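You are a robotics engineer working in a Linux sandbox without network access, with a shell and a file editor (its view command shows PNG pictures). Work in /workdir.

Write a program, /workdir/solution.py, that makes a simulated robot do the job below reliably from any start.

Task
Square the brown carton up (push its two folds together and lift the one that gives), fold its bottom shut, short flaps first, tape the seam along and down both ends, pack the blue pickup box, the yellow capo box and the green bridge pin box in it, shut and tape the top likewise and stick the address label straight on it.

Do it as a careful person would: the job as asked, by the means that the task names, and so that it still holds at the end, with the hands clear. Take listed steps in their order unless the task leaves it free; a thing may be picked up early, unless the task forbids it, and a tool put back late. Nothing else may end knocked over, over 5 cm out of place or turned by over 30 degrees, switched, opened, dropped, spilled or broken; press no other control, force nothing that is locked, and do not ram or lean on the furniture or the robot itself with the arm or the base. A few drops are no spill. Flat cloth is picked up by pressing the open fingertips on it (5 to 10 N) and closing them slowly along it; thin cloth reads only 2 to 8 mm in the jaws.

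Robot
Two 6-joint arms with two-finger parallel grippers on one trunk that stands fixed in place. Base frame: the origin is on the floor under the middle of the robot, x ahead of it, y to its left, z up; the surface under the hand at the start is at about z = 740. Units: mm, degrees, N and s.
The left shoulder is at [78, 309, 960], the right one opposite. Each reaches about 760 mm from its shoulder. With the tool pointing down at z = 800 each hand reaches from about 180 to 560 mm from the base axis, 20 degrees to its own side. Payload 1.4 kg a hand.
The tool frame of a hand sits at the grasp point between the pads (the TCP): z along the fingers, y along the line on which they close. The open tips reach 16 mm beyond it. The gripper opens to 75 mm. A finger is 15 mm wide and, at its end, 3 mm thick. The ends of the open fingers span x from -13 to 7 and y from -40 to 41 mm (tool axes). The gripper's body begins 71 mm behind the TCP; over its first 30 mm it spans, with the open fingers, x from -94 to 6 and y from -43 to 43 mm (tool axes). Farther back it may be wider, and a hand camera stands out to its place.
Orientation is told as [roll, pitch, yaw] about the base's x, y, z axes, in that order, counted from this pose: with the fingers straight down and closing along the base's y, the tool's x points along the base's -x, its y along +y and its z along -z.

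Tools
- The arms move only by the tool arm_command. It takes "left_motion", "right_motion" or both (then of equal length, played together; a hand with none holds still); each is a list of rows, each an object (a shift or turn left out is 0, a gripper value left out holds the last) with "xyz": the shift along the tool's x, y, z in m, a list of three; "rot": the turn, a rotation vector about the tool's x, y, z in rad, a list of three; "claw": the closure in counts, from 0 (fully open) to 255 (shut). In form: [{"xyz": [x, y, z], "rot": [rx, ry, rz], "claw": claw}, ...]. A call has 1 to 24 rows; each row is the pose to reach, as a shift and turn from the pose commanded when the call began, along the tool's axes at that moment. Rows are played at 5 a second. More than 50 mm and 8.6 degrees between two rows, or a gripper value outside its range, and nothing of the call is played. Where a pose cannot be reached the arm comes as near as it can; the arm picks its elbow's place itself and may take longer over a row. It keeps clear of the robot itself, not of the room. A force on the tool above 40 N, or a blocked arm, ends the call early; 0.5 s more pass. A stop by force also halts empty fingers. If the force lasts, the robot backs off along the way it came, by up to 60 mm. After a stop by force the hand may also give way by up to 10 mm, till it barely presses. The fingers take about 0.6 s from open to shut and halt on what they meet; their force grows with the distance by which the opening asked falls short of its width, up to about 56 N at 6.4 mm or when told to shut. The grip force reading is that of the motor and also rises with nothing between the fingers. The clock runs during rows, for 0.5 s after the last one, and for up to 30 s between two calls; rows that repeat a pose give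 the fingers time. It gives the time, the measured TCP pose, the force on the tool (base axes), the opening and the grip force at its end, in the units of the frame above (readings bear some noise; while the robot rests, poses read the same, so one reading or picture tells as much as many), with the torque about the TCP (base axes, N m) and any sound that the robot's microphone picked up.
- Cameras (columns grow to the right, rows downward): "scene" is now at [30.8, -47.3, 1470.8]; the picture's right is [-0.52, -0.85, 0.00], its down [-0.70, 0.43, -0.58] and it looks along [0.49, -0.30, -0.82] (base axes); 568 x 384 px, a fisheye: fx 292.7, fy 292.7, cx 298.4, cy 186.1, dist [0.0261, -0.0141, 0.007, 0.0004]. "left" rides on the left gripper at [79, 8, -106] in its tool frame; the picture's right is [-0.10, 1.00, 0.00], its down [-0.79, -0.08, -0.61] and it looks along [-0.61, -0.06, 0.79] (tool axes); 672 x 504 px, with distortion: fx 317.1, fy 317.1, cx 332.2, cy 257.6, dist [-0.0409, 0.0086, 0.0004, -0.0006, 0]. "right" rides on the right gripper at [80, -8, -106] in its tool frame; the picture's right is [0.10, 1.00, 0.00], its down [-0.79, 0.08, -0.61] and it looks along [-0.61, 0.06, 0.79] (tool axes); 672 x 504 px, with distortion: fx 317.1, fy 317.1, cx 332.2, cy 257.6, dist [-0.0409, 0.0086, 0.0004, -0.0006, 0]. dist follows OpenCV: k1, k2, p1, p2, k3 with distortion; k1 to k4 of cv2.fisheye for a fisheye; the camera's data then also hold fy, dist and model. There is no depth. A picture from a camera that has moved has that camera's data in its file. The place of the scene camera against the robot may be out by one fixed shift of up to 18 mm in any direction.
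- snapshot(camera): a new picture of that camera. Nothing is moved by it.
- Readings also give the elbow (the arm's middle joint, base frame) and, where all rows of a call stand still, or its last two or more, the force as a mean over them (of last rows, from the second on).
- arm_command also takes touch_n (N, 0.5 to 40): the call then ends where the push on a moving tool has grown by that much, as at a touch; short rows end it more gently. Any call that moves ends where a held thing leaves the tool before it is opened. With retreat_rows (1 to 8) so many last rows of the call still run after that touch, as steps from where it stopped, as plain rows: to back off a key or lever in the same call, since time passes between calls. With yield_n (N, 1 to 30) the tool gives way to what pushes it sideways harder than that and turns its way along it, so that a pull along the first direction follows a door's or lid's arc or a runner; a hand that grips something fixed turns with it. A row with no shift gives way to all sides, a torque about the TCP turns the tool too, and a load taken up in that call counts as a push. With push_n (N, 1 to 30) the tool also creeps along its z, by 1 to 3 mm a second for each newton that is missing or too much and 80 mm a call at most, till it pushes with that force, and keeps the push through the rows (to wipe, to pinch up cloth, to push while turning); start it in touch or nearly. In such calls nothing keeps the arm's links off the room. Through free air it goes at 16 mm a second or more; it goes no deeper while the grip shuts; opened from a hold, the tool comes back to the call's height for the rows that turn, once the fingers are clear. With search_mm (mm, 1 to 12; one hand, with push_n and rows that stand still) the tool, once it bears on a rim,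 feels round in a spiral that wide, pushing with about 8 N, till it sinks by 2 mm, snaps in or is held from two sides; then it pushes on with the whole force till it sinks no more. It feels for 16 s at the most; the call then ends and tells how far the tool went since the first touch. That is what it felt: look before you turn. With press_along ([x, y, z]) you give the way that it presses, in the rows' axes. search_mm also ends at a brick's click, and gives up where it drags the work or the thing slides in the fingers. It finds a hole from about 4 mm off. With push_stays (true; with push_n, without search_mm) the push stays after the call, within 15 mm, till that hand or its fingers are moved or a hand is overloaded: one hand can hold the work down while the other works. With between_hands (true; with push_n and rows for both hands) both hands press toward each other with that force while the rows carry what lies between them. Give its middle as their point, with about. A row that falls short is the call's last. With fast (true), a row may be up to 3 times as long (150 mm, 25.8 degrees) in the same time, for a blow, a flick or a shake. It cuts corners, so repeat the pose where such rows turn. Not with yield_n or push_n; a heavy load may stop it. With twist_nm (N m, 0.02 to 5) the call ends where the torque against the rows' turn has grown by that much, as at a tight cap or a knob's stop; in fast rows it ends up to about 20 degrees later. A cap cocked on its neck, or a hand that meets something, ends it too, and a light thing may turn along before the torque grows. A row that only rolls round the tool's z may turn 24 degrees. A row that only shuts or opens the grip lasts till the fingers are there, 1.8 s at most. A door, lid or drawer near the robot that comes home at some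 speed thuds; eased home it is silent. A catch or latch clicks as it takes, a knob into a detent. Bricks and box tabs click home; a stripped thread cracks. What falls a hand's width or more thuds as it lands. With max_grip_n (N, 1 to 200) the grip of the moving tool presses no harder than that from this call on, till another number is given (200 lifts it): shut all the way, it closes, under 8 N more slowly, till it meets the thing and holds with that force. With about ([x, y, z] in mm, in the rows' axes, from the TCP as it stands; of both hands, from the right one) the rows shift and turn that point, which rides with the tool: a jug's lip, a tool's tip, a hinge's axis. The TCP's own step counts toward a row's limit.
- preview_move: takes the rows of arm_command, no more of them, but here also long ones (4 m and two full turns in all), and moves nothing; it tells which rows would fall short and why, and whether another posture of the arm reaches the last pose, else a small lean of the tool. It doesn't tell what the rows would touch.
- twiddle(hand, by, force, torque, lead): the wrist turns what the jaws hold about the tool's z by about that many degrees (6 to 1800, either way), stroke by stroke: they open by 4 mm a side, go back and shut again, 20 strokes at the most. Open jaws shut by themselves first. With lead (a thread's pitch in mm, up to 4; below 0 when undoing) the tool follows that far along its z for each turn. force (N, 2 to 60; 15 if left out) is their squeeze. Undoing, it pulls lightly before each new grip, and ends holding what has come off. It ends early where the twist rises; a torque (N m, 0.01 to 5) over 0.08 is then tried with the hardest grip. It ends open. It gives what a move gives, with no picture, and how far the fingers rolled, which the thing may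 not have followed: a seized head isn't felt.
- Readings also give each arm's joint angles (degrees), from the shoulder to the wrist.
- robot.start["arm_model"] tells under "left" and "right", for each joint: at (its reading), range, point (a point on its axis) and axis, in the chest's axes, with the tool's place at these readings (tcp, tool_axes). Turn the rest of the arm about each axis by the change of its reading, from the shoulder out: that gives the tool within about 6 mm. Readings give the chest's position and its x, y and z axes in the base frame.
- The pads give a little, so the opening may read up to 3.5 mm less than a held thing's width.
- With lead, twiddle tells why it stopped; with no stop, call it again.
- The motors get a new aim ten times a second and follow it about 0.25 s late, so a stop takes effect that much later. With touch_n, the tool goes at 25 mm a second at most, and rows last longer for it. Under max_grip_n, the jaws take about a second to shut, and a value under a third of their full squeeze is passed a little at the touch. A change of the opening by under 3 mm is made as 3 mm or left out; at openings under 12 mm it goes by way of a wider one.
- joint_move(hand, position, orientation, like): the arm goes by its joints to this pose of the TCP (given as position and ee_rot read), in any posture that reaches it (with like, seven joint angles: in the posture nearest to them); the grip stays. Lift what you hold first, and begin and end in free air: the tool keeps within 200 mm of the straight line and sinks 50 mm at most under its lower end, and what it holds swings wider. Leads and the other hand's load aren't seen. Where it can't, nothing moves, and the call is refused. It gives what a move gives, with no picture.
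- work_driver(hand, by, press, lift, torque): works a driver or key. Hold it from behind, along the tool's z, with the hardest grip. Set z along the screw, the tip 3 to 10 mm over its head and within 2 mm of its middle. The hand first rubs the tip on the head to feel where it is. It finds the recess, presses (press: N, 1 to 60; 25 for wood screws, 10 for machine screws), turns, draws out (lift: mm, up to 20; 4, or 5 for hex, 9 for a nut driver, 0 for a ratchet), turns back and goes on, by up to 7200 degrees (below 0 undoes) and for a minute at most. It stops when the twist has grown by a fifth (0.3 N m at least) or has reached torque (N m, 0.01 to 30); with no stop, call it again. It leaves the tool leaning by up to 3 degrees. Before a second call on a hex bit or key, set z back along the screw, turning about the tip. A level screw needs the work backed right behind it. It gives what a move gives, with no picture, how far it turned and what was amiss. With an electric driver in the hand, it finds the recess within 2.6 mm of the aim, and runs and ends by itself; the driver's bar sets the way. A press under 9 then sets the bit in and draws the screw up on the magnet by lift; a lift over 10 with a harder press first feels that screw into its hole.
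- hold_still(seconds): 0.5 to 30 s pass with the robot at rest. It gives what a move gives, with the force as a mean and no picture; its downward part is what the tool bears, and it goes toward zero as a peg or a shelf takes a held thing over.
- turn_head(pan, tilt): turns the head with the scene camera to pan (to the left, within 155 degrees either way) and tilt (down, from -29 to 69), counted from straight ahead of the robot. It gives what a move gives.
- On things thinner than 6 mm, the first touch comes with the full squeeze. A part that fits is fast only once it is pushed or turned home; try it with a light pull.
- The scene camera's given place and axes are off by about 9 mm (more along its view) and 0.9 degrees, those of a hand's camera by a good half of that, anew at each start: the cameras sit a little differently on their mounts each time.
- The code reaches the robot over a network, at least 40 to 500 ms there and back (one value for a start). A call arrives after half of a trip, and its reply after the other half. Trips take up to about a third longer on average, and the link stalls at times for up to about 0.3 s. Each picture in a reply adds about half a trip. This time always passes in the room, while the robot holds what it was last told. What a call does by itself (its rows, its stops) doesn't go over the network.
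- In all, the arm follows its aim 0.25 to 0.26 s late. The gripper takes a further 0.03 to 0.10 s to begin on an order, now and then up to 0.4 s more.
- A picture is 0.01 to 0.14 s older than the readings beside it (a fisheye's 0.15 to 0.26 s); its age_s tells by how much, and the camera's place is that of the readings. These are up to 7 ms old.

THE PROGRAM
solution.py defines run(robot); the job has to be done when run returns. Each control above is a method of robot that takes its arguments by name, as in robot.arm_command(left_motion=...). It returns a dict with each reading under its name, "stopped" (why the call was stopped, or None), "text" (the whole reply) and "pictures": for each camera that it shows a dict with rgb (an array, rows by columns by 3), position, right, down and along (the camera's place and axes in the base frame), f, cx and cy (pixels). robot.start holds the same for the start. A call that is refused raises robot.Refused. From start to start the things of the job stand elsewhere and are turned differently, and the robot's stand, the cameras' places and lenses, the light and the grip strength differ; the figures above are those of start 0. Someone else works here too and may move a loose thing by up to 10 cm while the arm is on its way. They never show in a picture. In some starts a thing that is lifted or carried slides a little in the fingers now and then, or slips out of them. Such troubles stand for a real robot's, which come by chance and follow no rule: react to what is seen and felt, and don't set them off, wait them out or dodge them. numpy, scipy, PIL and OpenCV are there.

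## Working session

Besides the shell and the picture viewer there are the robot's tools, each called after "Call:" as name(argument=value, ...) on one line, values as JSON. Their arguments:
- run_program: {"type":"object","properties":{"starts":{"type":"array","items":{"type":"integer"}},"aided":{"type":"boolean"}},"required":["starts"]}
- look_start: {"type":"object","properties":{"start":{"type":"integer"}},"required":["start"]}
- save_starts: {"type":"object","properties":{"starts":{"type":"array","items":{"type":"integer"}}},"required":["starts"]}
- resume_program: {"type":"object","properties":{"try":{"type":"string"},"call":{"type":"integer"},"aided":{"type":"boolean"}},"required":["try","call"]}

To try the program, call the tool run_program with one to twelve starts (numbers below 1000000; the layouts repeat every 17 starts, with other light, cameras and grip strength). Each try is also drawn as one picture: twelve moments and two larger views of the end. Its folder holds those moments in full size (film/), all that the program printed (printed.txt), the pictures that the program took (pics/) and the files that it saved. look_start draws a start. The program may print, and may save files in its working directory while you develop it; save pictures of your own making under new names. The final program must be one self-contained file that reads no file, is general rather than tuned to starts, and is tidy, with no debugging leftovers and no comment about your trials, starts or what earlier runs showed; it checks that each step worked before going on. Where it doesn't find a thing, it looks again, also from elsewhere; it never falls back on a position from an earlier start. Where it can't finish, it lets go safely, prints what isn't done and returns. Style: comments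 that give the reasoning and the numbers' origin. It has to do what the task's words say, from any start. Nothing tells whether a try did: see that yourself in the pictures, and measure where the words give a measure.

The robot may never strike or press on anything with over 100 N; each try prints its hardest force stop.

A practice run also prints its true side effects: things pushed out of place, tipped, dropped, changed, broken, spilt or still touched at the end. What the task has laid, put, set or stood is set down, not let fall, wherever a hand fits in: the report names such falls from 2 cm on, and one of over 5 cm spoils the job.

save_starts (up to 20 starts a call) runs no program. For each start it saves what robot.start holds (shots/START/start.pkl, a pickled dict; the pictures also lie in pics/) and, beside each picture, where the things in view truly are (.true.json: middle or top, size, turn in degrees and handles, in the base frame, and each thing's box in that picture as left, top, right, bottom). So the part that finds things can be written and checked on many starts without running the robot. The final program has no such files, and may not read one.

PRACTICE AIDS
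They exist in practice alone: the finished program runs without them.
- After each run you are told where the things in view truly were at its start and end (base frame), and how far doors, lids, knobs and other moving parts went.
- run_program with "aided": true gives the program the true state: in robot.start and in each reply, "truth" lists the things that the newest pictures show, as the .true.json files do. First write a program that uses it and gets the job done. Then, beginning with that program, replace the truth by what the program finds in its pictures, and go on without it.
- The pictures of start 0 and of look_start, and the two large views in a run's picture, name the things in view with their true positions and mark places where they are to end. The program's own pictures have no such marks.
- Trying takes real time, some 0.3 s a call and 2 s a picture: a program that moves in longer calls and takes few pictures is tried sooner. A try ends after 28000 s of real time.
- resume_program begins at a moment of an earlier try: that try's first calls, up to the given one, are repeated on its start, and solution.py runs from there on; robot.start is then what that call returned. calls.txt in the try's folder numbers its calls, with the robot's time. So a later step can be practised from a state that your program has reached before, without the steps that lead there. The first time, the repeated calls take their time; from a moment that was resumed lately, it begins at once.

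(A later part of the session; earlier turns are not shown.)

```bash
cd /workdir; cat src/f_carton.py
```

```text
# ------------------------------------------------------ work on the carton

# Where the carton stands for each kind of work: the ys and yaws for Bench.spot. Elsewhere a wrist comes
# to its limit, or an arm too near the other one.
FOR_SHORT_FLAPS = (-180, -165, -130), (-88, -88, -86)
FOR_LONG_FLAPS = (-260, -240, -210), (-90, -88, -84)
FOR_PACKING = (-225, -225, -215), (-82, -82, -82)
FOR_TAPE = (-320, -230, -180), (-77, -60, -55)
SLANTS = (22, 15, 8, 0, -8)


def pinching(arm, flap, end, slant, along, depth, back=0):
    """The pose at which a hand holds a long flap: coming from its own side, slanted to the flap's edge."""
    inward, u = -end * flap.R[:, 1], flap.R[:, 0] * arm.side * np.sign(flap.R[1, 0])
    return Pose(flap.p - (along + 10 * back) * u + (depth - FLAP / 2 - back * (depth + 22)) * inward,
                axes(cosd(slant) * u + sind(slant) * inward, cosd(slant) * inward - sind(slant) * u))


def by_corner(arm, carton, side, angle, force, back, slant):
    """The pose at which a hand holds an upper long flap by its corner, and presses down 64 mm inside the wall."""
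    end, wall = carton.upper_end, carton.wall(side)
    pose = pinching(arm, carton.flap(side, end, angle), end, slant, LONG / 2 - 14 + 42 * back, 12)
    return pose.pushing(-force * Z, pose.p + (64 - (pose.p - wall.p) @ wall.R[:, 2]) * wall.R[:, 2])


class Folder(Bench):
    """The steps that square, turn and fold the carton."""

    @property
    def weight(self):
        """Of the carton with what is in it (N)."""
        return 1.0 + 1.3 * len(self.packed)

    def square_up(self, higher):
        """Pushes the folds together, lifts the right one, and bends it far over: a crease gives back 50 degrees.

        The flat carton lies 2 degrees off dead centre, which leaves the push a lever of 3 mm. Half a millimetre
        of that is lost for each one by which a finger misses the hinge in the middle of a fold's thickness.
        So both hands lean, and poke the hinges with one corner of a fingertip, while the fingers' heel on the
        table sets its height. As the right fold opens, its layers make a notch in which that corner stays.
        """
        body, left, right = self.body, self.left, self.right
        level = rot_z(yaw_of(self.carton.R))
        u, flat = level[:, 0], self.carton.square < 4.5
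        start, deeper = (2, 0) if flat else (min(self.carton.square, 80), 7)    # once open, it yields to any push

        def at(angle):
            """The carton on its way up; it is pushed to the right to make room for the left hand."""
            return Carton(np.r_[self.carton.p[:2], TABLE + CARD] + np.interp(angle, (88, 92), (0, 85)) * u, level, angle)

        def jaws(roll, R):
            """The opening of the right jaws that brings the upper fingertip to the height of the hinge."""
            return flat * ((CARD + WIDE * sind(2) + higher) / (sind(roll) * R[2, 2]) - 6)

        def hold(angle, force, y, roll, R):
            out, up = (np.interp(angle, (70, 88), span) for span in ((0, 4), (0, 25)))
            spot = at(angle).at(-LONG / 2 - out, y, up)
            down = np.interp(angle, (55, 70), (7, 0)) * (force > 0)     # planted on the table, it stands firm
            return poking(spot, u, R @ rpy(-np.interp(angle, (88, 92), (roll, 57)), 0, 0)).pushing(force * u - down * Z, spot)

        def lead(angle, force, y, roll, R):
            spot = at(angle).at(LONG / 2 + WIDE * cosd(angle) + deeper, y, WIDE * sind(angle) - deeper)
            along = unit(at(angle).at(-LONG / 2, y) - spot) - np.interp(angle, (100, 150), (0, 1)) * Z
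            down = np.interp(angle, (2, 4, 20, 50), (2.5, 0, 0, 2)) * (force > 0)
            tilt = rpy(np.interp(angle, (20, 60), (roll if flat else 18, 3)), 0, 0)
            spot = spot - force * u     # between them, the links give a millimetre for each newton
            return poking(spot, -u, R @ tilt, jaws(roll, R)).pushing(force * unit(along) - down * Z, spot)

        def ways(y):
            """The ease of the worse hand, and each hand's way to push, so far from the middle of the folds."""
            found = {}
            for arm, pose, stages in ((left, hold, ((46, 20, 88), (92, 6, 92))), (right, lead, ((46, 8, 46), (88, 5, 88), (92, 5, 92), (135, 8, 135)))):
                shape, options = self.shape(arm, 9 * (arm is right)), []
                # Yawed outward and pitched forward, a fingertip leads with its near corner, which is the lower one.
                for roll, pitch, yaw in itertools.product((28, 33, 38, 43), (0, 8, 16, 24), (8, 18, 28, 38)):
                    way = (y, roll, level @ rot_z(90 - arm.side * yaw) @ rot_y(-pitch))
                    stations = [(pose(start, 0, *way).shifted(8 * arm.side * u + 25 * Z), near[2]), (pose(start, 20, *way), near[2])]
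                    stations += [(pose(angle, force, *way), near[state]) for angle, force, state in stages]
                    options.append((pitch / 100 + yaw / 150 + abs(roll - 40) / 50, shape, stations, way))
                found[arm] = easiest(options)
                DEV.chose(f'push the {arm.name} fold', found[arm][0], 0)  #dev
            return min(found[left][0], found[right][0]), {arm: way for arm, (_, way) in found.items()}

        near, room, best = {a: self.around(at(a)) for a in (2, 46, 88, 92, 135)}, -np.inf, None
        for y in (0, -25, 25, -42, 42):
            if room < 0.4:
                room, best = max((room, best), ways(y), key=lambda found: found[0])
        if room < -0.5:
            raise Unreachable("no way to push the folds")

        def both(angle, force):
            return {left: hold(angle, force, *best[left]), right: lead(angle, force, *best[right])}

        def beside(up):
            return {arm: pose.shifted((5 + deeper) * arm.side * u + up * Z) for arm, pose in both(start, 0).items()}

        def push(*steps):
            """Goes through (angle, force) steps, each but the first with the number of rows that it takes.

            Tells by how much the hands have come nearer to each other than they were meant to.
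            """
            rows = [both(*row) for a, b in zip(steps, steps[1:]) for row in np.linspace(a[:2], b[:2], b[2] + 1)[1:]]
            body.play({arm: [row[arm] for row in rows] for arm in body.arms})
            ahead = sum((arm.goal.p - arm.pose.p) @ u * arm.side for arm in body.arms)
            DEV.note('   ', steps[-1], 'ahead', round(ahead, 1), *[I(arm.pose.p - arm.goal.p) for arm in body.arms], right.width)  #dev
            if ahead > 35:
                raise Trouble("a finger has slipped off its fold")
            return ahead

        self.approach(lambda: beside(25), {left: 0, right: jaws(*best[right][1:])})
        self.expected = at(92).folded(85)
        body.move(beside(4), speed=30)
        body.settle(left, right, within=2)
        body.move({left: beside(-2)[left].pushing(-5 * Z), right: beside(-2)[right].pushing(-2 * Z * flat)}, speed=15)
        DEV.note('    landed', *[(arm.pose.p - arm.goal.p - 2 * Z).round(1) for arm in body.arms], right.width)  #dev
        if flat:
            most = min(22, *(10 * MOST_LEAD / arm.lead(pose) for arm, pose in both(2, 10).items()))     # what the softer arm can give
            # Pressed on the table, the right fingers would stick and then leap; so they skim up to their fold.
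            skimming = both(2, 0)[right].shifted((right.pose.p[2] + 0.5 - both(2, 0)[right].p[2]) * Z)
            body.move({right: [skimming.shifted(out * u) for out in (5, -5)]}, speed=10)
            push((2, 3), (2, 9, 5), (2, 9, 2))
            shut = push((2, 9), (4, 10, 3), (11, 11, 5), (11, 11, 1))
            DEV.opening(self, push, most)  #dev
            push((11, 11), (13, most, 6), (14, most, 4), (22, 14, 4))
            if push((22, 14), (36, 10, 5), (36, 10, 2)) < shut - 8:     # open so far, it is 16 mm shorter
                push((36, 10), (4, 8, 10), (2, 0, 4))
                raise Trouble("the carton does not open")
            push((36, 10), (54, 6, 6), (88, 3, 12), (88, 3, 2))
        else:
            push((start, 1), (start, np.interp(start, (10, 50), (11, 5)), 5), (max(start, 54), 5, 14), (88, 3, 12), (88, 3, 2))
        body.settle(left, within=6)     # on the table, the fingertip would jam as it pushes on
        DEV.peek(self, 88)  #dev
        push((88, 3), (92, 3, 9), (120, 4, 10), (133, 4, 7), (133, 5, 3))
        DEV.peek(self, 137)  #dev
        push((133, 5), (129, 3, 4), (92, 0, 10))
        body.move({left: left.goal.shifted(-25 * u + 15 * Z), right: right.goal.shifted(40 * u + 10 * Z)}, speed=60)

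    # ---------------------------------------------------------------- turning

    def slide(self, goal):
        """Moves the carton over the table between the fingertips, low down, where they don't skew it."""
        body, sense = self.body, np.sign(turn_of(goal.R @ self.carton.R.T)[2])
        way = self.carton.way_to(goal, 12)
        near = [(carton, self.around(carton)) for carton in way[::2]]

        def press(arm, carton, gap, lean, aside, follow, spin):
            wall = carton.wall(arm.name)
            spot = wall.at(z=-CARD / 2) + wall.R[:, :2] @ (-np.round(wall.R[2, :2]) * (wall.half[:2] - 32))
            spot = spot + 32 * sense * arm.side * np.cross(Z, carton.R[:, 0])       # off the middle, to turn it
            u = rot_z(aside) @ (follow * carton.R[:, 0] + (1 - follow) * way[6].R[:, 0])
            return touching(spot, wall.R[:, 2], leaning(-arm.side * u, lean, np.cross(u, Z)) @ rot_z(spin)).shifted(-gap * wall.R[:, 2])

        hows = {}
        for arm in body.arms:
            shape = self.shape(arm, 0)
            hows[arm] = best_of([(abs(how[0] - 32) / 60 + abs(how[1]) / 100 + (1 - how[2]) / 10 + abs(how[3]) / 200, shape,
                                  [(press(arm, carton, 0, *how), around) for carton, around in near] +
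                                  [(press(arm, carton, 15, *how), around) for carton, around in (near[0], near[-1])], how)
                                 for how in itertools.product((26, 32, 40, 50, 62), (0, 15, -15, 30, -30, -45), (1, 0.5, 0), (0, 45, -45))],
                                "slide the carton")
        self.approach(lambda: {arm: press(arm, self.carton, 15, *how) for arm, how in hows.items()}, dict.fromkeys(hows, 0))
        self.expected = goal = self.carton.set_down(goal.middle, goal.R)
        way = self.carton.way_to(goal, 8 + int(off_place(self.carton, goal) / 12))
        body.move({arm: press(arm, way[0], -5, *how) for arm, how in hows.items()}, speed=30)
        body.play({arm: [press(arm, carton, -5, *how).pushing(1.5 * self.weight * carton.wall(arm.name).R[:, 2])
                         for carton in way[:1] * 2 + way + way[-1:]] for arm, how in hows.items()})
        body.move({arm: press(arm, goal, 15, *how) for arm, how in hows.items()}, speed=40)

    def nudge(self, goal):
        """Pushes the carton toward the goal with one fingertip. Its weight rests about 85 mm from its middle, so a push beside that turns it."""
        def spot_on(carton, side, along, up):
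            wall = carton.wall(side)
            level = unit(np.cross(Z, wall.R[:, 2]))
            return wall.at(z=-CARD / 2) + sum(t * (abs(u @ wall.R) @ wall.half - 18) * u for t, u in ((along, level), (up, Z))), wall.R[:, 2]

        def pushed(by, *where):
            """The carton at five stages of a push that is so long."""
            way = [self.carton]
            for _ in range(4):
                spot, inward = spot_on(way[-1], *where)
                lever = np.cross(spot - way[-1].middle, inward)[2] / 85
                step = by / 4 / (1 + lever ** 2)
                way.append(way[-1].set_down(way[-1].middle + step * inward, rot_z(np.degrees(step * lever / 85)) @ way[-1].R))
            return way

        def press(carton, gap, where, heading, lean, spin):
            spot, inward = spot_on(carton, *where)
            toward = rot_z(heading) @ spot_on(self.carton, *where)[1]
            return touching(spot, inward, leaning(toward, lean, toward) @ rot_z(spin)).shifted(-gap * inward)

        options, things = [], self.things()
        shapes = {arm: self.shape(arm, 0) for arm in self.body.arms}
        for by, *where in itertools.product((15, 35, 70), Carton.SIDES, (-1, -0.5, 0, 0.5, 1), (-1, 0)):
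            way = pushed(by, *where) if abs(self.carton.wall(where[0]).R[2, 2]) < 0.5 else [self.carton]
            gain = sum(sign * (np.linalg.norm(carton.middle - goal.middle) + 2 * abs(yaw_of(carton.R) - yaw_of(goal.R)))
                       for sign, carton in ((1, way[0]), (-1, way[-1])))
            if gain > 5 + by / 12 and room_between(way[-1].blocks(), things) > min(5, room_between(way[0].blocks(), things)):
                near = [(carton, gap, self.around(carton)) for carton, gap in ((way[0], 15), (way[-1], 0))]
                for how in itertools.product(range(-100, 101, 20), (25, 40, 55, 70), (0, 90, -90, 180)):
                    stations = [(press(carton, gap, where, *how), around) for carton, gap, around in near]
                    options += [(2 - gain / 50 + abs(how[0]) / 200 + abs(how[2]) / 600, shape, stations, (arm, by, where, how))
                                for arm, shape in shapes.items()]
        arm, by, where, how = best_of(options, "move the carton")
        self.approach(lambda: {arm: press(self.carton, 15, where, *how)}, {arm: 0})
        way = pushed(by, *where)
        self.expected = way[-1]
        self.body.move({arm: [press(carton, 0, where, *how) for carton in way] + [press(way[-1], 15, where, *how)]}, speed=30)

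    def mid_table(self, carton):
        return self.spot(carton, *(FOR_PACKING if self.taped else FOR_SHORT_FLAPS))

    def place(self, goal):
        try:
            self.slide(goal)
        except Unreachable:
            self.nudge(goal)

    def stand_up(self, roll, may_slide):
        """Takes the lying carton by its upper flap on the robot's side, and rolls it over until that end is up.

        The hand starts 25 degrees ahead, which the flap's crease gives, so the wrist has that much less to turn.
        Where the hand can't get at the flap, the carton is only slid to a better place.
        """
        body, arm = self.body, self.left
        key = ("front", 1) if roll == UPRIGHT else ("back", -1)
        goal = self.mid_table(self.carton.placed(0, 0, 0, roll))
        bends = np.interp(range(25), (0, 16, 24), (25, 25, 0))

        def grasp(carton, bend, back, slant, along):
            flap, u = carton.flap(*key, -bend), carton.R[:, 0]
            inward = -key[1] * flap.R[:, 1]
            return Pose(flap.p + along * u + (18 - FLAP / 2 - 40 * back) * inward - back * 10 * u,
                        axes(cosd(slant) * u + sind(slant) * inward, inward))

        def entry(carton, back, *how):
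            return Pose(grasp(carton, -carton.flaps[key], back, *how).p, grasp(carton, bends[0], back, *how).R)

        options, shape, things = [], self.shape(arm, 30), self.things()
< truncated lines 241-247 >
... 400
            cost += max(0, 10 - min(room_between(carton.blocks(), things) for carton in way)) / 8
            for how in itertools.product((22, 30, 40, 50), (0, -20, -40)):
                stations = [(entry(first, back, *how), near[0]) for back in (1, 0)] + [(grasp(goal, 0, 1, *how), near[-1])]
                stations += [(grasp(carton, bend, 0, *how), around) for carton, bend, around in zip(way, bends[::4], near)]
                options.append((cost + abs(how[1] + 20) / 150 + abs(how[0] - 30) / 60, shape, stations, (first, *how)))
        while True:
            first, *how = best_of(options, "stand the carton up")
            if first is self.carton:
                break
            try:
                return self.slide(first)
            except Unreachable:
                options = [option for option in options if option[-1][0] is not first]
        self.approach(lambda: {arm: entry(self.carton, 1, *how)}, {arm: 40})
        body.move({arm: entry(self.carton, 0, *how)}, speed=50)
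        body.move({arm: grasp(self.carton, bends[0], 0, *how)}, speed=30, widths={arm: 0})
        self.seize(arm, "flap", 1.2, 6)
        self.expected = goal = self.carton.set_down(goal.middle, goal.R)
        body.play({arm: [grasp(carton, bend, 0, *how).pushing(0.6 * Z) for carton, bend in zip(self.carton.way_to(goal, 24), bends)]})
        body.move({arm: [grasp(goal, 0, 0, *how)] * 3})
        body.grip({arm: 24})
        body.move({arm: grasp(goal, 0, 1, *how)}, speed=60)

    def tip_over(self, toward, least):
        """Turns the carton a quarter about its length, on the shortest way toward the given roll.

        The fingertips squeeze its ends off its middle of mass, on the side that is to come up, so it swings
        round by its own weight as they lift it. Meanwhile they creep up the walls by some 15 mm; they start
        twice as far from the corner. A harder squeeze would make the soft arms dodge sideways.
        """
        body, force = self.body, 5.0
        roll = self.carton.roll + (90 if (toward - self.carton.roll) % 360 == 90 else -90)
        # Lying, it is wanted 45 cm off: then the left hand gets at its near flap without touching the trunk.
        goal = self.spot(self.carton.placed(0, 0, 0, toward), *FOR_PACKING, lambda there: (roll != toward) * max(0, 450 - there.middle[0]) / 60)
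        yaw = yaw_of(goal.R) if roll % 180 else (yaw_of(goal.R) + yaw_of(self.carton.R)) / 2
        goal = self.carton.placed(*goal.middle[:2], yaw, roll)
        pivot = 46 * goal.R[2, 1:] - self.carton.R[2, 1:] * [3, 8]
        near = [(carton, self.around(carton)) for carton in self.carton.way_to(goal, 3)]

        def press(arm, carton, gap, lean, aside, spin):
            inward = -arm.side * carton.R[:, 0]
            spot = carton.middle + carton.R @ [arm.side * (LONG / 2 + CARD), *pivot]
            R = leaning(rot_z(aside) @ inward, lean, np.cross(carton.R[:, 0], Z)) @ rot_z(spin)
            return touching(spot, inward, R).shifted(-gap * inward)

        hows = {}
        for arm in body.arms:
            shape = self.shape(arm, 0)
            hows[arm] = best_of([(abs(how[0] - 45) / 60 + abs(abs(how[1]) - 15) / 100 + abs(how[2]) / 300, shape,
                                  [(press(arm, carton, 0, *how), around) for carton, around in near] +
                                  [(press(arm, carton, 15, *how), around) for carton, around in (near[0], near[-1])], how)
                                 for how in itertools.product((32, 40, 50, 60), (0, 15, -15, 30, -30, -40, -50), (0, 30, -30))],
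                                "turn the carton", least)
        self.approach(lambda: {arm: press(arm, self.carton, 15, *how) for arm, how in hows.items()}, dict.fromkeys(hows, 0))
        self.expected, first = goal, self.carton
        steps = [(first, 0, newtons) for newtons in np.linspace(0, force, 5)]
        steps += [(carton, lift, force) for carton, lift in zip(first.way_to(goal, 24), np.interp(range(25), (0, 9, 16, 24), (0, 14, 14, 0)))]
        steps += [(goal, -3, newtons) for newtons in np.linspace(force, 0, 6)]
        body.move({arm: press(arm, first, -2, *how) for arm, how in hows.items()}, speed=30)
        body.play({arm: [press(arm, carton, -2, *how).shifted(lift * Z).pushing(-newtons * arm.side * carton.R[:, 0] + lift / 28 * Z)
                         for carton, lift, newtons in steps] for arm, how in hows.items()})
        body.move({arm: press(arm, goal, 15, *how) for arm, how in hows.items()}, speed=40)

    # ---------------------------------------------------------------- folding

    def drag(self, arm, grasp, goal):
        """Moves the carton to the goal by a flap. grasp gives the hand's pose for any place of the carton."""
        goal = self.carton.set_down(goal.middle, goal.R)
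        if off_place(self.carton, goal) > 12:
            self.expected = goal
            lift = self.weight / 3 * Z      # lightened, it drags less on the soft arm
            self.body.move({arm: [grasp(carton).pushing(lift) for carton in self.carton.way_to(goal, 4)] + [grasp(goal)]}, speed=40, spin=15)
            self.body.settle(arm, within=4)
            self.carton = goal

    def fold_short(self, arm):
        """Folds the short flap on this arm's side, while the other hand holds the near long flap.

        As long as the carton is a mere tube, a push anywhere but right beside the held wall would shear it.
        """
        body, other, end, held = self.body, self.other(arm), self.carton.upper_end, self.carton.near_side
        key, shape, holder = (held, end), self.shape(arm, 0), self.shape(other, 30)
        goal = self.spot(self.carton, *FOR_SHORT_FLAPS)
        later = self.spot_for_long_flaps(self.carton) if arm is self.left else goal

        def grasp(carton, hold, back=0):
            return pinching(other, carton.flap(*key), end, *hold, 18, back)

        def bent(carton, angle):
            return carton.folded(np.interp(angle, (0, 25), (carton.square, 89)), held).bent({(arm.name, end): angle})

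        def on_flap(carton, angle, force, lean, pitch, spin):
            inward, near = -arm.side * carton.R[:, 0], -carton.wall(held).R[:, 2]
            flap, late = bent(carton, angle).flap(arm.name, end), np.interp(angle, (55, 100), (0, 1))
            lean = np.interp(angle, (100, 135), (lean, min(0.7 * lean, 25)))
            R = axes(np.tan(np.radians([lean, pitch])) @ [inward, -near] - Z, near) @ rot_z(-late * spin * arm.side)
            beside = max((35 if self.taped else 11) + np.tan(np.radians(pitch)) * (FLAP + 4 - 62 * cosd(angle)),
                         np.interp(angle + 12 * arm.side, (45, 100, 120, 150), (0, 90, 90, 65)))
            spot = flap.at(x=np.sign(flap.R[:, 0] @ near) * (WIDE / 2 - beside), y=end * (62 - FLAP / 2), z=-CARD / 2)
            return touching(spot, flap.R[:, 2], R).pushing(force * flap.R[:, 2], spot)

        def pushes(carton, holds):
            """The options for the pushing hand, with each of these (cost, hold) of the other one."""
            angles = (-18, 15, 45, 70, 90, 115, 135, 147)
            ways = {how: [on_flap(carton, a, 5 * (a > 0), *how) for a in angles]
                    for how in itertools.product((5, 15, 25, 35, 44), (0, 4, 8, 12, 18, 24), (90, 70, 110))}
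            for cost, hold in holds:
                near = [self.around(bent(carton, max(a, 0)), other=(self.shape(other, 3), grasp(carton, hold))) for a in angles]
                for how, way in ways.items():
                    yield cost + abs(how[0] - 15) / 80 + how[1] / 30 + abs(how[2] - 90) / 200, shape, list(zip(way, near)), (hold, how)

        def push(poses):
            body.play({arm: poses, other: [holding.pushing(-pose.force * [1, 1, 0], pose.p) for pose in poses]})
            DEV.watched(self, 'push', arm)  #dev

        places, holds = [(carton, self.around(carton, [key])) for carton in (self.carton, goal, later)], []
        for hold in itertools.product((22, 30, 38, 45, 55, 65, 72, 80, 90), (50, 70, 88, 97)):
            found = ease(holder, [(grasp(carton, hold, back), around) for carton, around in places for back in (0, 1)], 0)
            if found > 0:
                holds.append((0.6 * (1 - found) + abs(hold[0] - 45) / 100 + abs((70 if arm is self.right else 88) - hold[1]) / 60, hold))
        hold, _ = best_of(pushes(goal, sorted(holds)[:5]), "fold a short flap")
        self.approach(lambda: {other: grasp(self.carton, hold, 1)}, {other: 34})
        body.move({other: grasp(self.carton, hold)}, speed=60)
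        self.seize(other, "flap", 1.2, 6)
        self.drag(other, lambda carton: grasp(carton, hold), goal)
        holding, start = other.goal, self.carton.flaps[arm.name, end]
        _, how = best_of(pushes(self.carton, [(0, hold)]), "fold a short flap", -1)
        self.approach(lambda: {arm: on_flap(self.carton, start - 18, 0, *how)}, {arm: 0}, lambda views: self.recheck_carton(views, False))
        carton, self.expected = self.carton, bent(self.carton, 85)
        push([on_flap(carton, a, np.interp(a - start, (0, 35), (1, 5.5)), *how) for a in np.arange(start - 14, 86, 4.5)])
        # The flap's corners catch on the rim unless the carton is square within 3 degrees. So the finger
        # lets up, which frees it of its friction, and rocks the carton through square as it comes down again.
        squaring = -unit(arm.side * carton.R[:, 2] + (1 if held == "front" else -1) * carton.R[:, 0])
        for bias in (0, 2, -2, 3):
            push([on_flap(carton, a, np.interp(a, (60, 85), (0.5, 4)), *how) for a in (80, 70, 62, 62, 70, 80, 88)])
            push([on_flap(carton, a, 4, *how).pushing((bias + n) * squaring)
                  for a, n in zip(range(91, 120, 3), (1, 2, 2, 0, -2, -2, 0, 2, 1, 0))])
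            DEV.note('      depth', round(arm.pose.p[2] - on_flap(carton, 90, 0, *how).p[2]))  #dev
            if arm.pose.p[2] < on_flap(carton, 106, 0, *how).p[2]:
                push([on_flap(carton, a, 5, *how) for a in (*range(120, 150, 5), 148, 148)])
                break
        push([on_flap(carton, a, np.interp(a, (80, 145), (0, 4)), *how) for a in (135, 120, 110, 100, 90, 80, 70)[bias != 0:]])
        body.move({arm: arm.goal.shifted(30 * Z)})
        self.carton = self.expected
        if arm is self.left:
            self.travel({arm: lookout(arm)}, exact=False)
            self.drag(other, lambda carton: grasp(carton, hold), later)
        body.grip({other: 30})
        body.move({other: grasp(self.carton, hold, 1)}, speed=60)

    def crease(self, side):
        """Squeezes a folded short flap against its wall, so that it stays down by itself.

        A crease keeps about half of its greatest bend. The jaws stand astride the wall, so the carton
        feels no push.
        """
        body, arm, end = self.body, self.right, self.carton.upper_end
        key = (side, end)

        def astride(depth, gap, width, lean, across):
            wall = self.carton.wall(side)
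            far, hinge = wall.R[:, 0] * np.sign(wall.R[0, 0]), self.carton.flap(*key, 0).at(y=-end * FLAP / 2)
            return tip_at(hinge + across * far - depth * Z + (width / 2 - CARD / 2 - gap) * wall.R[:, 2], leaning(far, lean, -far))

        shape, around = self.shape(arm, 52), self.around(without=[key])
        how = best_of([(how[0] / 100 + abs(how[1]) / 200, shape,
                        [(astride(depth, 5, 52, *how), around) for depth in (-50, 30)] + [(astride(30, 0, 10, *how), around)], how)
                       for how in itertools.product((0, 8, 16, 24), range(-30, 31, 10))], "crease a flap")
        self.approach(lambda: {arm: astride(-50, 6, 52, *how)}, {arm: 52})
        self.expected = self.carton.bent({key: 92})
        body.move({arm: [astride(depth, 6, 52, *how).pushing(-force * Z) for depth, force in ((-25, 0), (0, 7), (15, 7), (30, 6))]}, speed=35)
        DEV.watched(self, 'astride', arm)  #dev
        if arm.pose.p[2] > arm.goal.p[2] + 20:
            raise Trouble("the fingers don't get down astride the wall")
        for width, force in ((36, 4), (14, 3)):
            body.move({arm: astride(30, 0, width, *how).pushing(-force * Z)}, speed=20, widths={arm: width})
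        body.move({arm: astride(30, 6, 52, *how).pushing(-2 * Z)}, speed=40, widths={arm: 52})
        body.move({arm: astride(-40, 6, 52, *how)}, speed=60)

    def spot_for_long_flaps(self, carton, without=()):
        shape, fixed = self.shape(self.left, 30), Obstacles(self.things(["gun", *BOXES]))

        def hardship(carton):
            return 1 - min(max(ease(shape, [(by_corner(self.left, carton, side, *step, slant), fixed)
                                            for step in ((88, 8, 0), (52, 0, 1), (0, 0, 1))], -1) for slant in SLANTS)
                           for side in ("front", "back"))
        return self.spot(carton, *FOR_LONG_FLAPS, hardship, without)

    def fold_long(self, side):
        """Takes a long flap by its left corner and rolls it down. By the second one, it drags the carton to where it is taped.

        The crease yields at 0.5 N m, which would tip the carton over. Pressed down with 8 N, 6 cm
        inside the wall, the carton stands firm, and the table takes all of the load.
        """
        body, arm, end = self.body, self.left, self.carton.upper_end
        key, goal = (side, end), self.spot_for_tape(self.carton) if side == self.carton.near_side else self.carton

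        def grasp(carton, *how):
            return by_corner(arm, carton, side, *how)

        shape, before, after = self.shape(arm, 30), self.around(without=[key]), self.around(goal, [key])
        slant = best_of([(abs(slant - 22) / 120, shape,
                          [(grasp(self.carton, *step, slant), before) for step in ((None, 0, 1), (None, 0, 0), (35, 8, 0), (55, 8, 0))] +
                          [(grasp(self.carton, 88, 8, 0, slant), Obstacles([]))] + [(grasp(goal, 50, 0, back, slant), after) for back in (0, 1)],
                          slant) for slant in SLANTS], "hold a long flap")
        self.approach(lambda: {arm: grasp(self.carton, None, 0, 1, slant)}, {arm: 34})
        body.move({arm: grasp(self.carton, None, 0, 0, slant)}, speed=50)
        self.seize(arm, "flap", 1.2, 6)
        first = self.carton.flaps[key]
        self.carton = self.carton.bent({key: 48})
        most = min(8, 4 * (MOST_LEAD - 10) / arm.lead(grasp(self.carton, 88, 4, 0, slant)))     # the flap stays a little higher than told
        body.play({arm: [grasp(self.carton, a, min(most, 1 + (a - first) / 4), 0, slant) for a in (*np.arange(first + 5, 87, 5), 88, 88, 88)]})
        DEV.watched(self, 'rolled', arm)  #dev
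        body.play({arm: [grasp(self.carton, a, np.clip((a - 54) / 4, 0, most), 0, slant) for a in (*range(80, 54, -5), 52, 52)]})
        if side == self.carton.near_side:
            self.drag(arm, lambda carton: grasp(carton, 52, 0, 0, slant), goal)
        body.grip({arm: 30})
        body.move({arm: grasp(self.carton, 50, 0, 1, slant)}, speed=60)
```

```bash
cd /workdir; sed -n 238,252p src/f_carton.py; sed -n '/^class Obstacles/,/^def easiest/p' src/c_plan.py; grep -n "slide the\|stand the" runs/11[27]_*/log.txt runs/10[4567]_*/log.txt | grep "stand the" | awk -F: '{print $1, $3}' | cut -c6-70 | awk '{k=$1; $1="";$2="";$3="";$4="";$5="";$6=""; a[k]=a[k] " |" $7} END{for(k in a) print k, a[k]}' | sort | head -60
```

```text
            return Pose(grasp(carton, -carton.flaps[key], back, *how).p, grasp(carton, bends[0], back, *how).R)

        options, shape, things = [], self.shape(arm, 30), self.things()
        places = [self.carton.placed(goal.middle[0] + dx, goal.middle[1] + dy, yaw)
                  for dx in (-25, 0, 25) for dy in (-20, 15) for yaw in (-108, -98, -88)] if may_slide else []
        for first in [self.carton] + places:
            way = first.way_to(goal, 6)
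            near = [self.around(carton, [key]) for carton in way]
            cost = off_place(first, self.carton) / 2000 + 0.3 * (first is not self.carton)
            cost += np.linalg.norm((first.middle - goal.middle)[:2]) / 400
            cost += max(0, 10 - min(room_between(carton.blocks(), things) for carton in way)) / 8
            for how in itertools.product((22, 30, 40, 50), (0, -20, -40)):
                stations = [(entry(first, back, *how), near[0]) for back in (1, 0)] + [(grasp(goal, 0, 1, *how), near[-1])]
                stations += [(grasp(carton, bend, 0, *how), around) for carton, bend, around in zip(way, bends[::4], near)]
                options.append((cost + abs(how[1] + 20) / 150 + abs(how[0] - 30) / 60, shape, stations, (first, *how)))
class Obstacles:
    """Blocks to keep clear of, and the other arm: its shape, followed by one or more poses."""

    def __init__(self, blocks, other=None):
        self.p, self.R, self.half = stacked(ROOM + list(blocks))
        self.other = other and {told: [np.concatenate(part) for part in zip(*(other[0].spheres(pose, told) for pose in other[1:]))]
                                for told in (False, True)}

    def gaps(self, points, which=slice(None)):
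        """How far each point is from each block (the table comes first); below 0 within."""
        out = abs((points - self.p[which, None]) @ self.R[which]) - self.half[which, None]
        return np.linalg.norm(np.maximum(out, 0), axis=2) + np.minimum(out.max(2), 0)

    def spare(self, shape, pose):
        """Millimetres of room beyond what is wanted, where it is least."""
        def to_other(points, radii, room, as_told):
            if not self.other:
                return np.inf
            middles, sizes, its_room = self.other[as_told]
            return (cdist(points, middles) - sizes - np.maximum(room[:, None], its_room)).min(1) - radii

        true, told = shape.spheres(pose), shape.spheres(pose, True)
        gap = np.minimum(self.gaps(true[0]).min(0) - true[1], to_other(*true, False)) - shape.want
        # The robot itself keeps its commanded poses off its deck, the camera and the fingers by wider margins.
        # As it breaks off a move that comes nearer, a lack of that room counts threefold.
        deck = (self.gaps(told[0], slice(1, 2))[0] - told[1] - np.select([told[1] == LENS, told[1] == 0], [28, 19], 13)).min()
        return min(gap.min(), deck, 3 * deck, np.min(to_other(*told, True)))


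def room_between(some, others):
    """The least distance between two sets of blocks, as far as their skin points tell."""
    return min(Obstacles(a).gaps(np.vstack([block.skin() for block in b]), slice(len(ROOM), None)).min()
               for a, b in ((some, others), (others, some)))


def ease(shape, stations, at_least=-np.inf):
    """How well an arm does at (pose, obstacles) stations: below 0 it can't, and 1 is ample."""
    worst = 1.0
    for pose, obstacles in stations:
        room = shape.arm.room(pose)
        worst = min(worst, room / 12, room / 2)
        if worst > at_least:
            # Since the fingertips touch, 3 mm to spare is the most that a working pose can have.
            worst = min(worst, obstacles.spare(shape, pose) / 6 + 0.6)
        if worst <= at_least:
            break
    return worst


def easiest(options):
104_start35/log.txt  |up |1.0 |up |1.0 |up |1.0
104_start36/log.txt  |up |0.89 |up |1.0
104_start38/log.txt  |up |1.0 |up |1.0
104_start41/log.txt  |up |0.87 |up |0.53
104_start43/log.txt  |up |1.0 |1.0 |up |1.0 |up |0.58
104_start44/log.txt  |up |0.82
104_start46/log.txt  |up |1.0
104_start47/log.txt  |up |0.98 |up |1.0
105_start51/log.txt  |up |1.0 |up |0.89
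105_start54/log.txt  |up |0.89 |up |0.94
105_start56/log.txt  |up |1.0 |up |1.0
105_start57/log.txt  |up |1.0
105_start58/log.txt  |up |0.86 |up |0.95
105_start60/log.txt  |up |1.0 |1.0 |up |1.0 |up |0.38
105_start61/log.txt  |up |0.79
105_start64/log.txt  |up |1.0 |up |1.0
106_start48/log.txt  |up |1.0 |up |0.9
106_start49/log.txt  |up |1.0
106_start50/log.txt  |up |1.0
106_start52/log.txt  |up |1.0 |1.0 |0.42 |1.0 |up |1.0 |up |0.89
106_start53/log.txt  |up |1.0 |up |1.0
106_start59/log.txt  |up |1.0 |1.0 |1.0 |up |1.0
106_start62/log.txt  |up |0.94 |up |1.0 |up |1.0
106_start77/log.txt  |up |1.0 |1.0 |up |1.0 |up |0.4
107_start55/log.txt  |up |1.0 |up |1.0
107_start63/log.txt  |up |1.0
107_start66/log.txt  |up |0.93
107_start68/log.txt  |up |0.97 |up |1.0
107_start69/log.txt  |up |1.0 |up |1.0 |0.63 |up |1.0
107_start75/log.txt  |up |0.93 |up |1.0
107_start78/log.txt  |up |0.58
107_start81/log.txt  |up |1.0 |up |1.0
112_start109/log.txt  |0.57 |0.89 |0.85 |0.89
112_start82/log.txt  |1.0 |0.7 |1.0
112_start84/log.txt  |1.0 |1.0
112_start85/log.txt  |1.0 |1.0 |1.0
112_start89/log.txt  |1.0 |0.75 |1.0 |1.0
112_start92/log.txt  |0.93 |0.52 |0.69
112_start95/log.txt  |0.76 |1.0
117_start113/log.txt  |0.94 |0.99 |1.0 |1.0
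117_start117/log.txt  |0.87 |1.0
117_start118/log.txt  |0.93 |1.0
117_start120/log.txt  |1.0 |1.0 |-1.89 |stand |-7.57 |stand |-2.67 |stand |-4.99 |stand |-1.9 |stand
117_start123/log.txt  |0.99 |0.94 |1.0 |1.0
117_start125/log.txt  |1.0 |1.0
117_start126/log.txt  |1.0 |0.87 |0.67
117_start129/log.txt  |0.8 |0.96 |1.0
```

View /workdir/runs/117_start125/film.png

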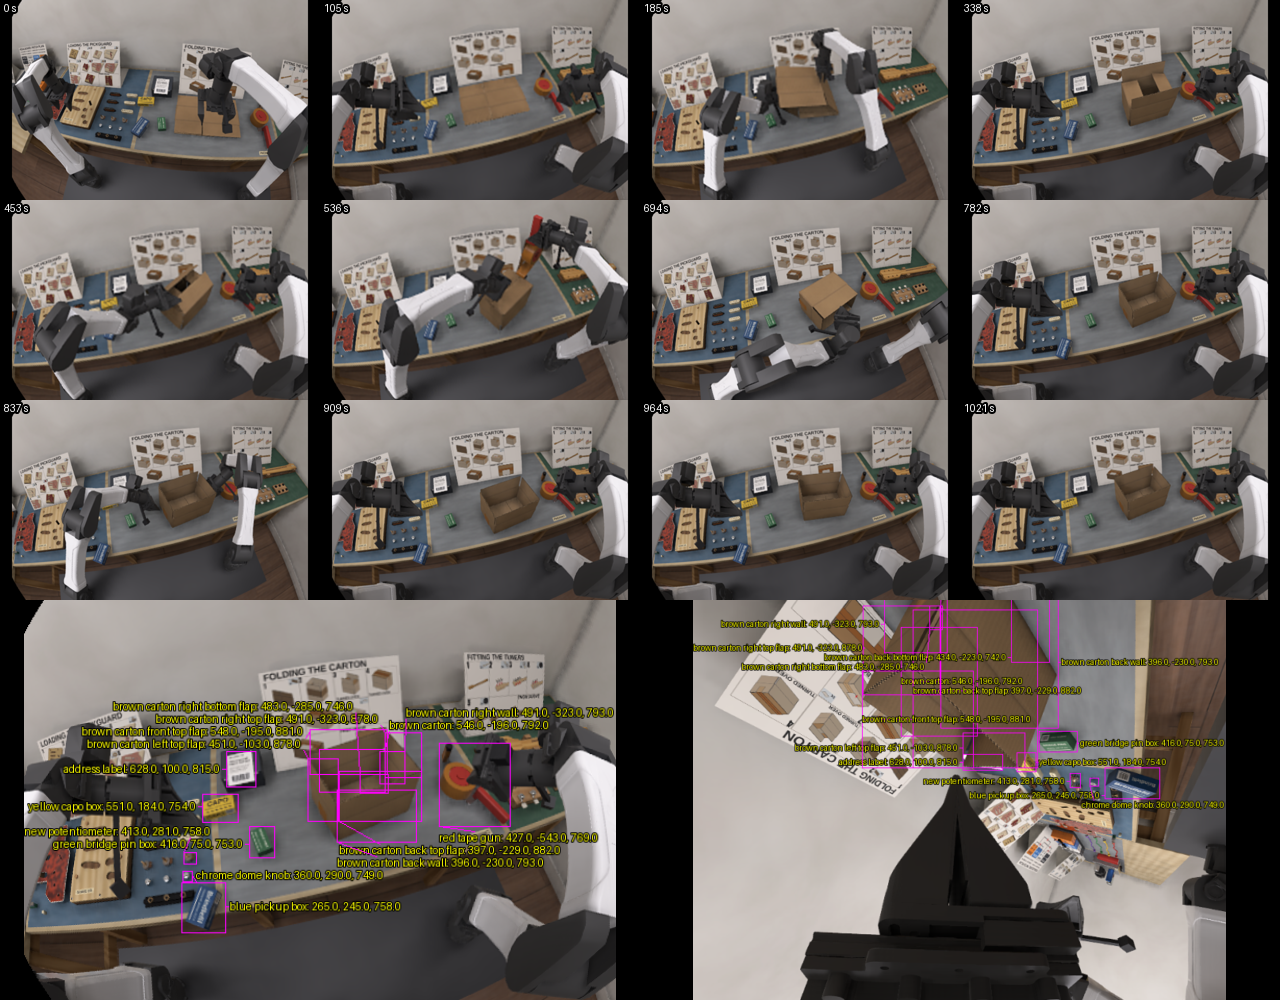

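```bash
cd /workdir; sed -n 345,392p runs/117_start125/log.txt | cut -c1-200; cat dev/off.py; cat tmp/g1.py; sed -n '/^def find_station/,$p' src/d_things.py
```

```text
route right 0.0 8 [13 13] 
route right 0.0 8 [13 13] 
carton 0.94 [ 419.4 -223.7  793.8] 90
box blue pickup box [100.  52.  36.] [371.8 178.7 150.8  -1.3] 0.16
box blue pickup box (100, 52, 36) [311.8 214.3 154.6  -1.1] 0.86
box yellow capo box [95. 48. 28.] [548.8 180.9  93.9  -1. ] 0.79
box green bridge pin box [70. 42. 26.] [413.4  71.9  12.1   0.4] 0.93
gun [ 451.2 -524.3   19.6    5.3    0.    -0. ] 0.96
label [623.4  96.7 -90.3   0.6] 0.96
   424 watch [419 -224 794] y-81 r90 sq87 FB90 FT-3 RB90 BB90 LB90 | err [2 0 1] [0 0 0] sq-0 
== 424 pack the blue pickup box #2 (724 s)
grasps [(np.float64(2.14), 'right', (-40, -16, -26)), (np.float64(2.4), 'right', (-40, -8, -26))]
choose reach behind the blue pickup box 1.0 [0, 10, 40, 0, 20, 90] 
route left 0.0 18 [13. 12.] 
box blue pickup box [100.  52.  36.] [310.  213.5 155.8  -0.4] 0.7
box blue pickup box (100, 52, 36) [298.4 245.6  65.4  -0.1] 0.41
box blue pickup box (100, 36, 52) [276.6 249.4 107.2  -1.1] 0.33
box blue pickup box (52, 36, 100) [275.7 211.7  60.   -0.4] 0.28
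   427 blue pickup box  err [-3 -2 0]
route left 0.0 18 [13 13] 
carton 0.95 [ 420.1 -224.   793.8] 90
box blue pickup box [100.  52.  36.] [286.9 229.6 152.9   0.6] 0.87
box yellow capo box [95. 48. 28.] [547.8 181.5  94.6  -0.5] 0.8
box green bridge pin box [70. 42. 26.] [413.6  71.9  11.9   0.5] 0.9
gun [ 454.4 -525.3   19.8    1.7    0.    -0. ] 0.96
label [623.3  97.4 -89.9   0.3] 0.95
   436 watch [420 -224 794] y-81 r90 sq88 FB90 FT-4 RB90 BB90 LB90 | err [2 0 1] [0 0 0] sq0 
== 436 pack the blue pickup box #3 (743 s)
grasps []
choose reach behind the blue pickup box 0.33 [0, 10, 40, 0, 20, 90] 
route left 0.0 18 [13 13] 
box blue pickup box [100.  52.  36.] [284.5 229.  154.1  -0.1] 0.7
box blue pickup box (100, 52, 36) [274.5 261.5  62.8   0.9] 0.49
box blue pickup box (100, 36, 52) [273.1 264.3  64.4  -2. ] 0.35
box blue pickup box (52, 36, 100) [242.9 220.1  65.7   0.3] 0.31
   439 blue pickup box  err [-4 -2 0]
route left 0.0 18 [13 13] 
carton 0.95 [ 419.5 -224.1  793.9] 90
box blue pickup box [100.  52.  36.] [262.7 243.5 150.7   0.7] 0.78
box yellow capo box [95. 48. 28.] [548.6 180.8  94.2  -0.7] 0.81
box green bridge pin box [70. 42. 26.] [413.3  71.6  12.    0.5] 0.94
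gun [ 454.  -525.4   19.8    1.8    0.    -0. ] 0.96
label [623.   97.  -90.    0.4] 0.95
   446 watch [420 -224 794] y-81 r90 sq88 FB90 FT-4 RB90 BB90 LB90 | err [2 0 1] [0 0 0] sq0 
== 446 pack the blue pickup box #4 (760 s)
grasps []
choose reach behind the blue pickup box -1.18 [0, 10, 40, 0, 20, 90] station 2/3 room 11 q[26 3 164 -6 89 -95] gap -11 to 11 [538 435 765] by [7 -13 -10 0]
choose move the blue pickup box NONE
# offline helper: from off import *  (library + loaders of saved pictures)
import glob,sys
exec(''.join(open(f).read() for f in sorted(glob.glob('/workdir/src/*.py')))+open('/workdir/dev/devlib.py').read())
class Fake:
    def __init__(s,reply): s.start=dict(reply,text='')
def recs(run): return [pickle.load(open(f,'rb')) for f in sorted(glob.glob(f'/workdir/runs/{run}/p[0-9]*.pkl'))]
def view_of(d,b=None,cal=False):
    b=b or Body(Fake(d['reply'])); b.take(dict(d['reply'],text=''))
    if cal:
        for a,c in zip(b.arms,d['cal'][0]): a.offset,a.shift,a.camera=c
        b.head=d['cal'][1]
    p=dict(d['pic']); p['rgb']=cv2.imdecode(p['rgb'],1); return View(p,b,d['cam'])
def shot(run,*ns):
    """job (as it was at the first of these snapshots) and views; sets the truth"""
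    views=[]; job=None; DEV.truth={}
    for n in ns:
        d=pickle.load(open(glob.glob(f'/workdir/runs/{run}/q{n:04d}.pkl')[0],'rb')); st=loads(d['state']); job=job or st['job']; DEV.gauge=st['gauge']; DEV.seen=st['seen']; DEV.n=n
        DEV.eat(d); p=dict(d['pic']); p['rgb']=cv2.imdecode(p['rgb'],1); views.append(View(p,st['job'].body,d['cam']))
    return job,views
class Dry:
    """a robot that goes exactly where it is told"""
    class Refused(Exception): pass
    def __init__(s,reply):
        s.start=s.r=dict(reply,stopped=None,text='',pictures={}); s.rows=0
        s.pose={h:Pose(reply[h+'_position'],rpy(*reply[h+'_ee_rot'])) for h in('left','right')}
    def arm_command(s,**k):
        s.r=dict(s.r)
        for h in s.pose:
            if h+'_motion' in k:
                m=k[h+'_motion'][-1]; n=len(k[h+'_motion'])
                if 'claw' in m: s.r[h+'_grip_width']=75*(1-m['claw']/255)
        s.rows+=n; return s.r
def survey(n): return f'030_start{n}' if n in (0,1,2,3,4,5,10,11) else f'064_start{n}'
def layout(n): return pickle.load(open(f'/workdir/runs/{survey(n)}/truth.pkl','rb'))
_cal={}
def surveyed(n):
    """body and calibrated survey views of layout n"""
    if not _cal: [_cal.update(pickle.load(open(f'/workdir/tmp/cal{k}.pkl','rb'))) for k in (0,1)]
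    rs=recs(survey(n)); b=Body(Fake(rs[0]['reply'])); views=[view_of(dict(d,cal=_cal[n]['cal']),b,True) for d in rs]
    for v,(p,R) in zip(views,_cal[n]['poses']): v.p,v.R=p,R
    return b,views,_cal[n]['spots']
def make_dry(job):
    """turns a job into one with an ideal robot and ideal sight"""
    job.body.robot=Dry(job.body.reply); job.body.adrift=False
    def moved(b,paths):
        for a in b.arms: a.q=a.joints_for(a.goal)
    def watch(thoroughly=False):
        job.travel({a:lookout(a) for a in job.out_first()},exact=False); job.expected=None; job.stuck=job.stuck or (job.tries['stick the label on'] and Block(job.carton.middle+FACE*Z,np.eye(3),LABEL)); return []
    def seize(arm,what,least,most,**o): job.body.grip({arm:(least+most)/2})
    def approach(poses,widths,recheck=None): job.travel(poses(),widths,exact=False)
    def look_inside(name,near):
        job.travel({job.right:job.over_carton()},{job.right:0},exact=False); c=job.carton; job.boxes.pop(name,None); job.packed[name]=Block((near.p-c.middle)@c.R,c.R.T@near.R,2*near.half)
    job.recheck_hold=lambda **k:None; job.packed=dict(job.packed); job.look_inside=look_inside
    DEV.moved=moved; job.watch=watch; job.seize=seize; job.approach=approach; job.glance=lambda *a:[]; job.body.look=lambda c:None; job.body.settle=lambda *a,**k:None
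    DEV.in_hand=DEV.watched=DEV.rolled=lambda *a:None; DEV.pack=lambda j:None
    globals().update(tape_shown=lambda *a:[1,1,1],shows_inside=lambda *a:True)
    return job
# dry run from a saved step of a real run: g1.py run call [steps]
from off import *
run,call=sys.argv[1],int(sys.argv[2]); most=int(sys.argv[3]) if len(sys.argv)>3 else 3
name,st=pickle.load(open(f'/workdir/runs/{run}/states.pkl','rb'))[call]
job=make_dry(loads(st)['job']); n=[0]; t0=time.time()
def step(j,name):
    n[0]+=1; print('==',name,j.tries[name],round(time.time()-t0),'gun',I(j.gun.p+j.gun.R@GUN_MIDDLE),round(yaw_of(j.gun.R)),{k[0]:I(b.p) for k,b in j.boxes.items()})
    if n[0]>most: raise SystemExit
DEV.step=step
note=DEV.note; DEV.note=lambda *a: None if str(a[0]).strip() in ('dry spot',) or (a[0]=='route' and a[2]==0 and not job.right.weight) or str(a[0]).startswith('  ') else note(*a)
print(job.work())
def find_station(views, others):
    """x of the table's front edge and y of the station's left border, from the blue mat beyond that border."""
    blue, cells = from_above(views, "blue mat", TABLE, (130, -50), (620, 500), others)
    along = np.median(blue[cells[:, 0, 0] > 400], 0)
    j = 5 + np.argmax([np.minimum(along[j:j + 5], 0.6).mean() - along[:j].max() - along[j - 5:j].mean() for j in range(5, len(along) - 5)])
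    strip = blue[:, j + 1:j + 5].mean(1)
    i = np.argmax(np.convolve(strip, np.ones(6) / 6, "valid") > 0.4)
    return cells[i, 0, 0] - 12, cells[0, j, 1] - 10
```

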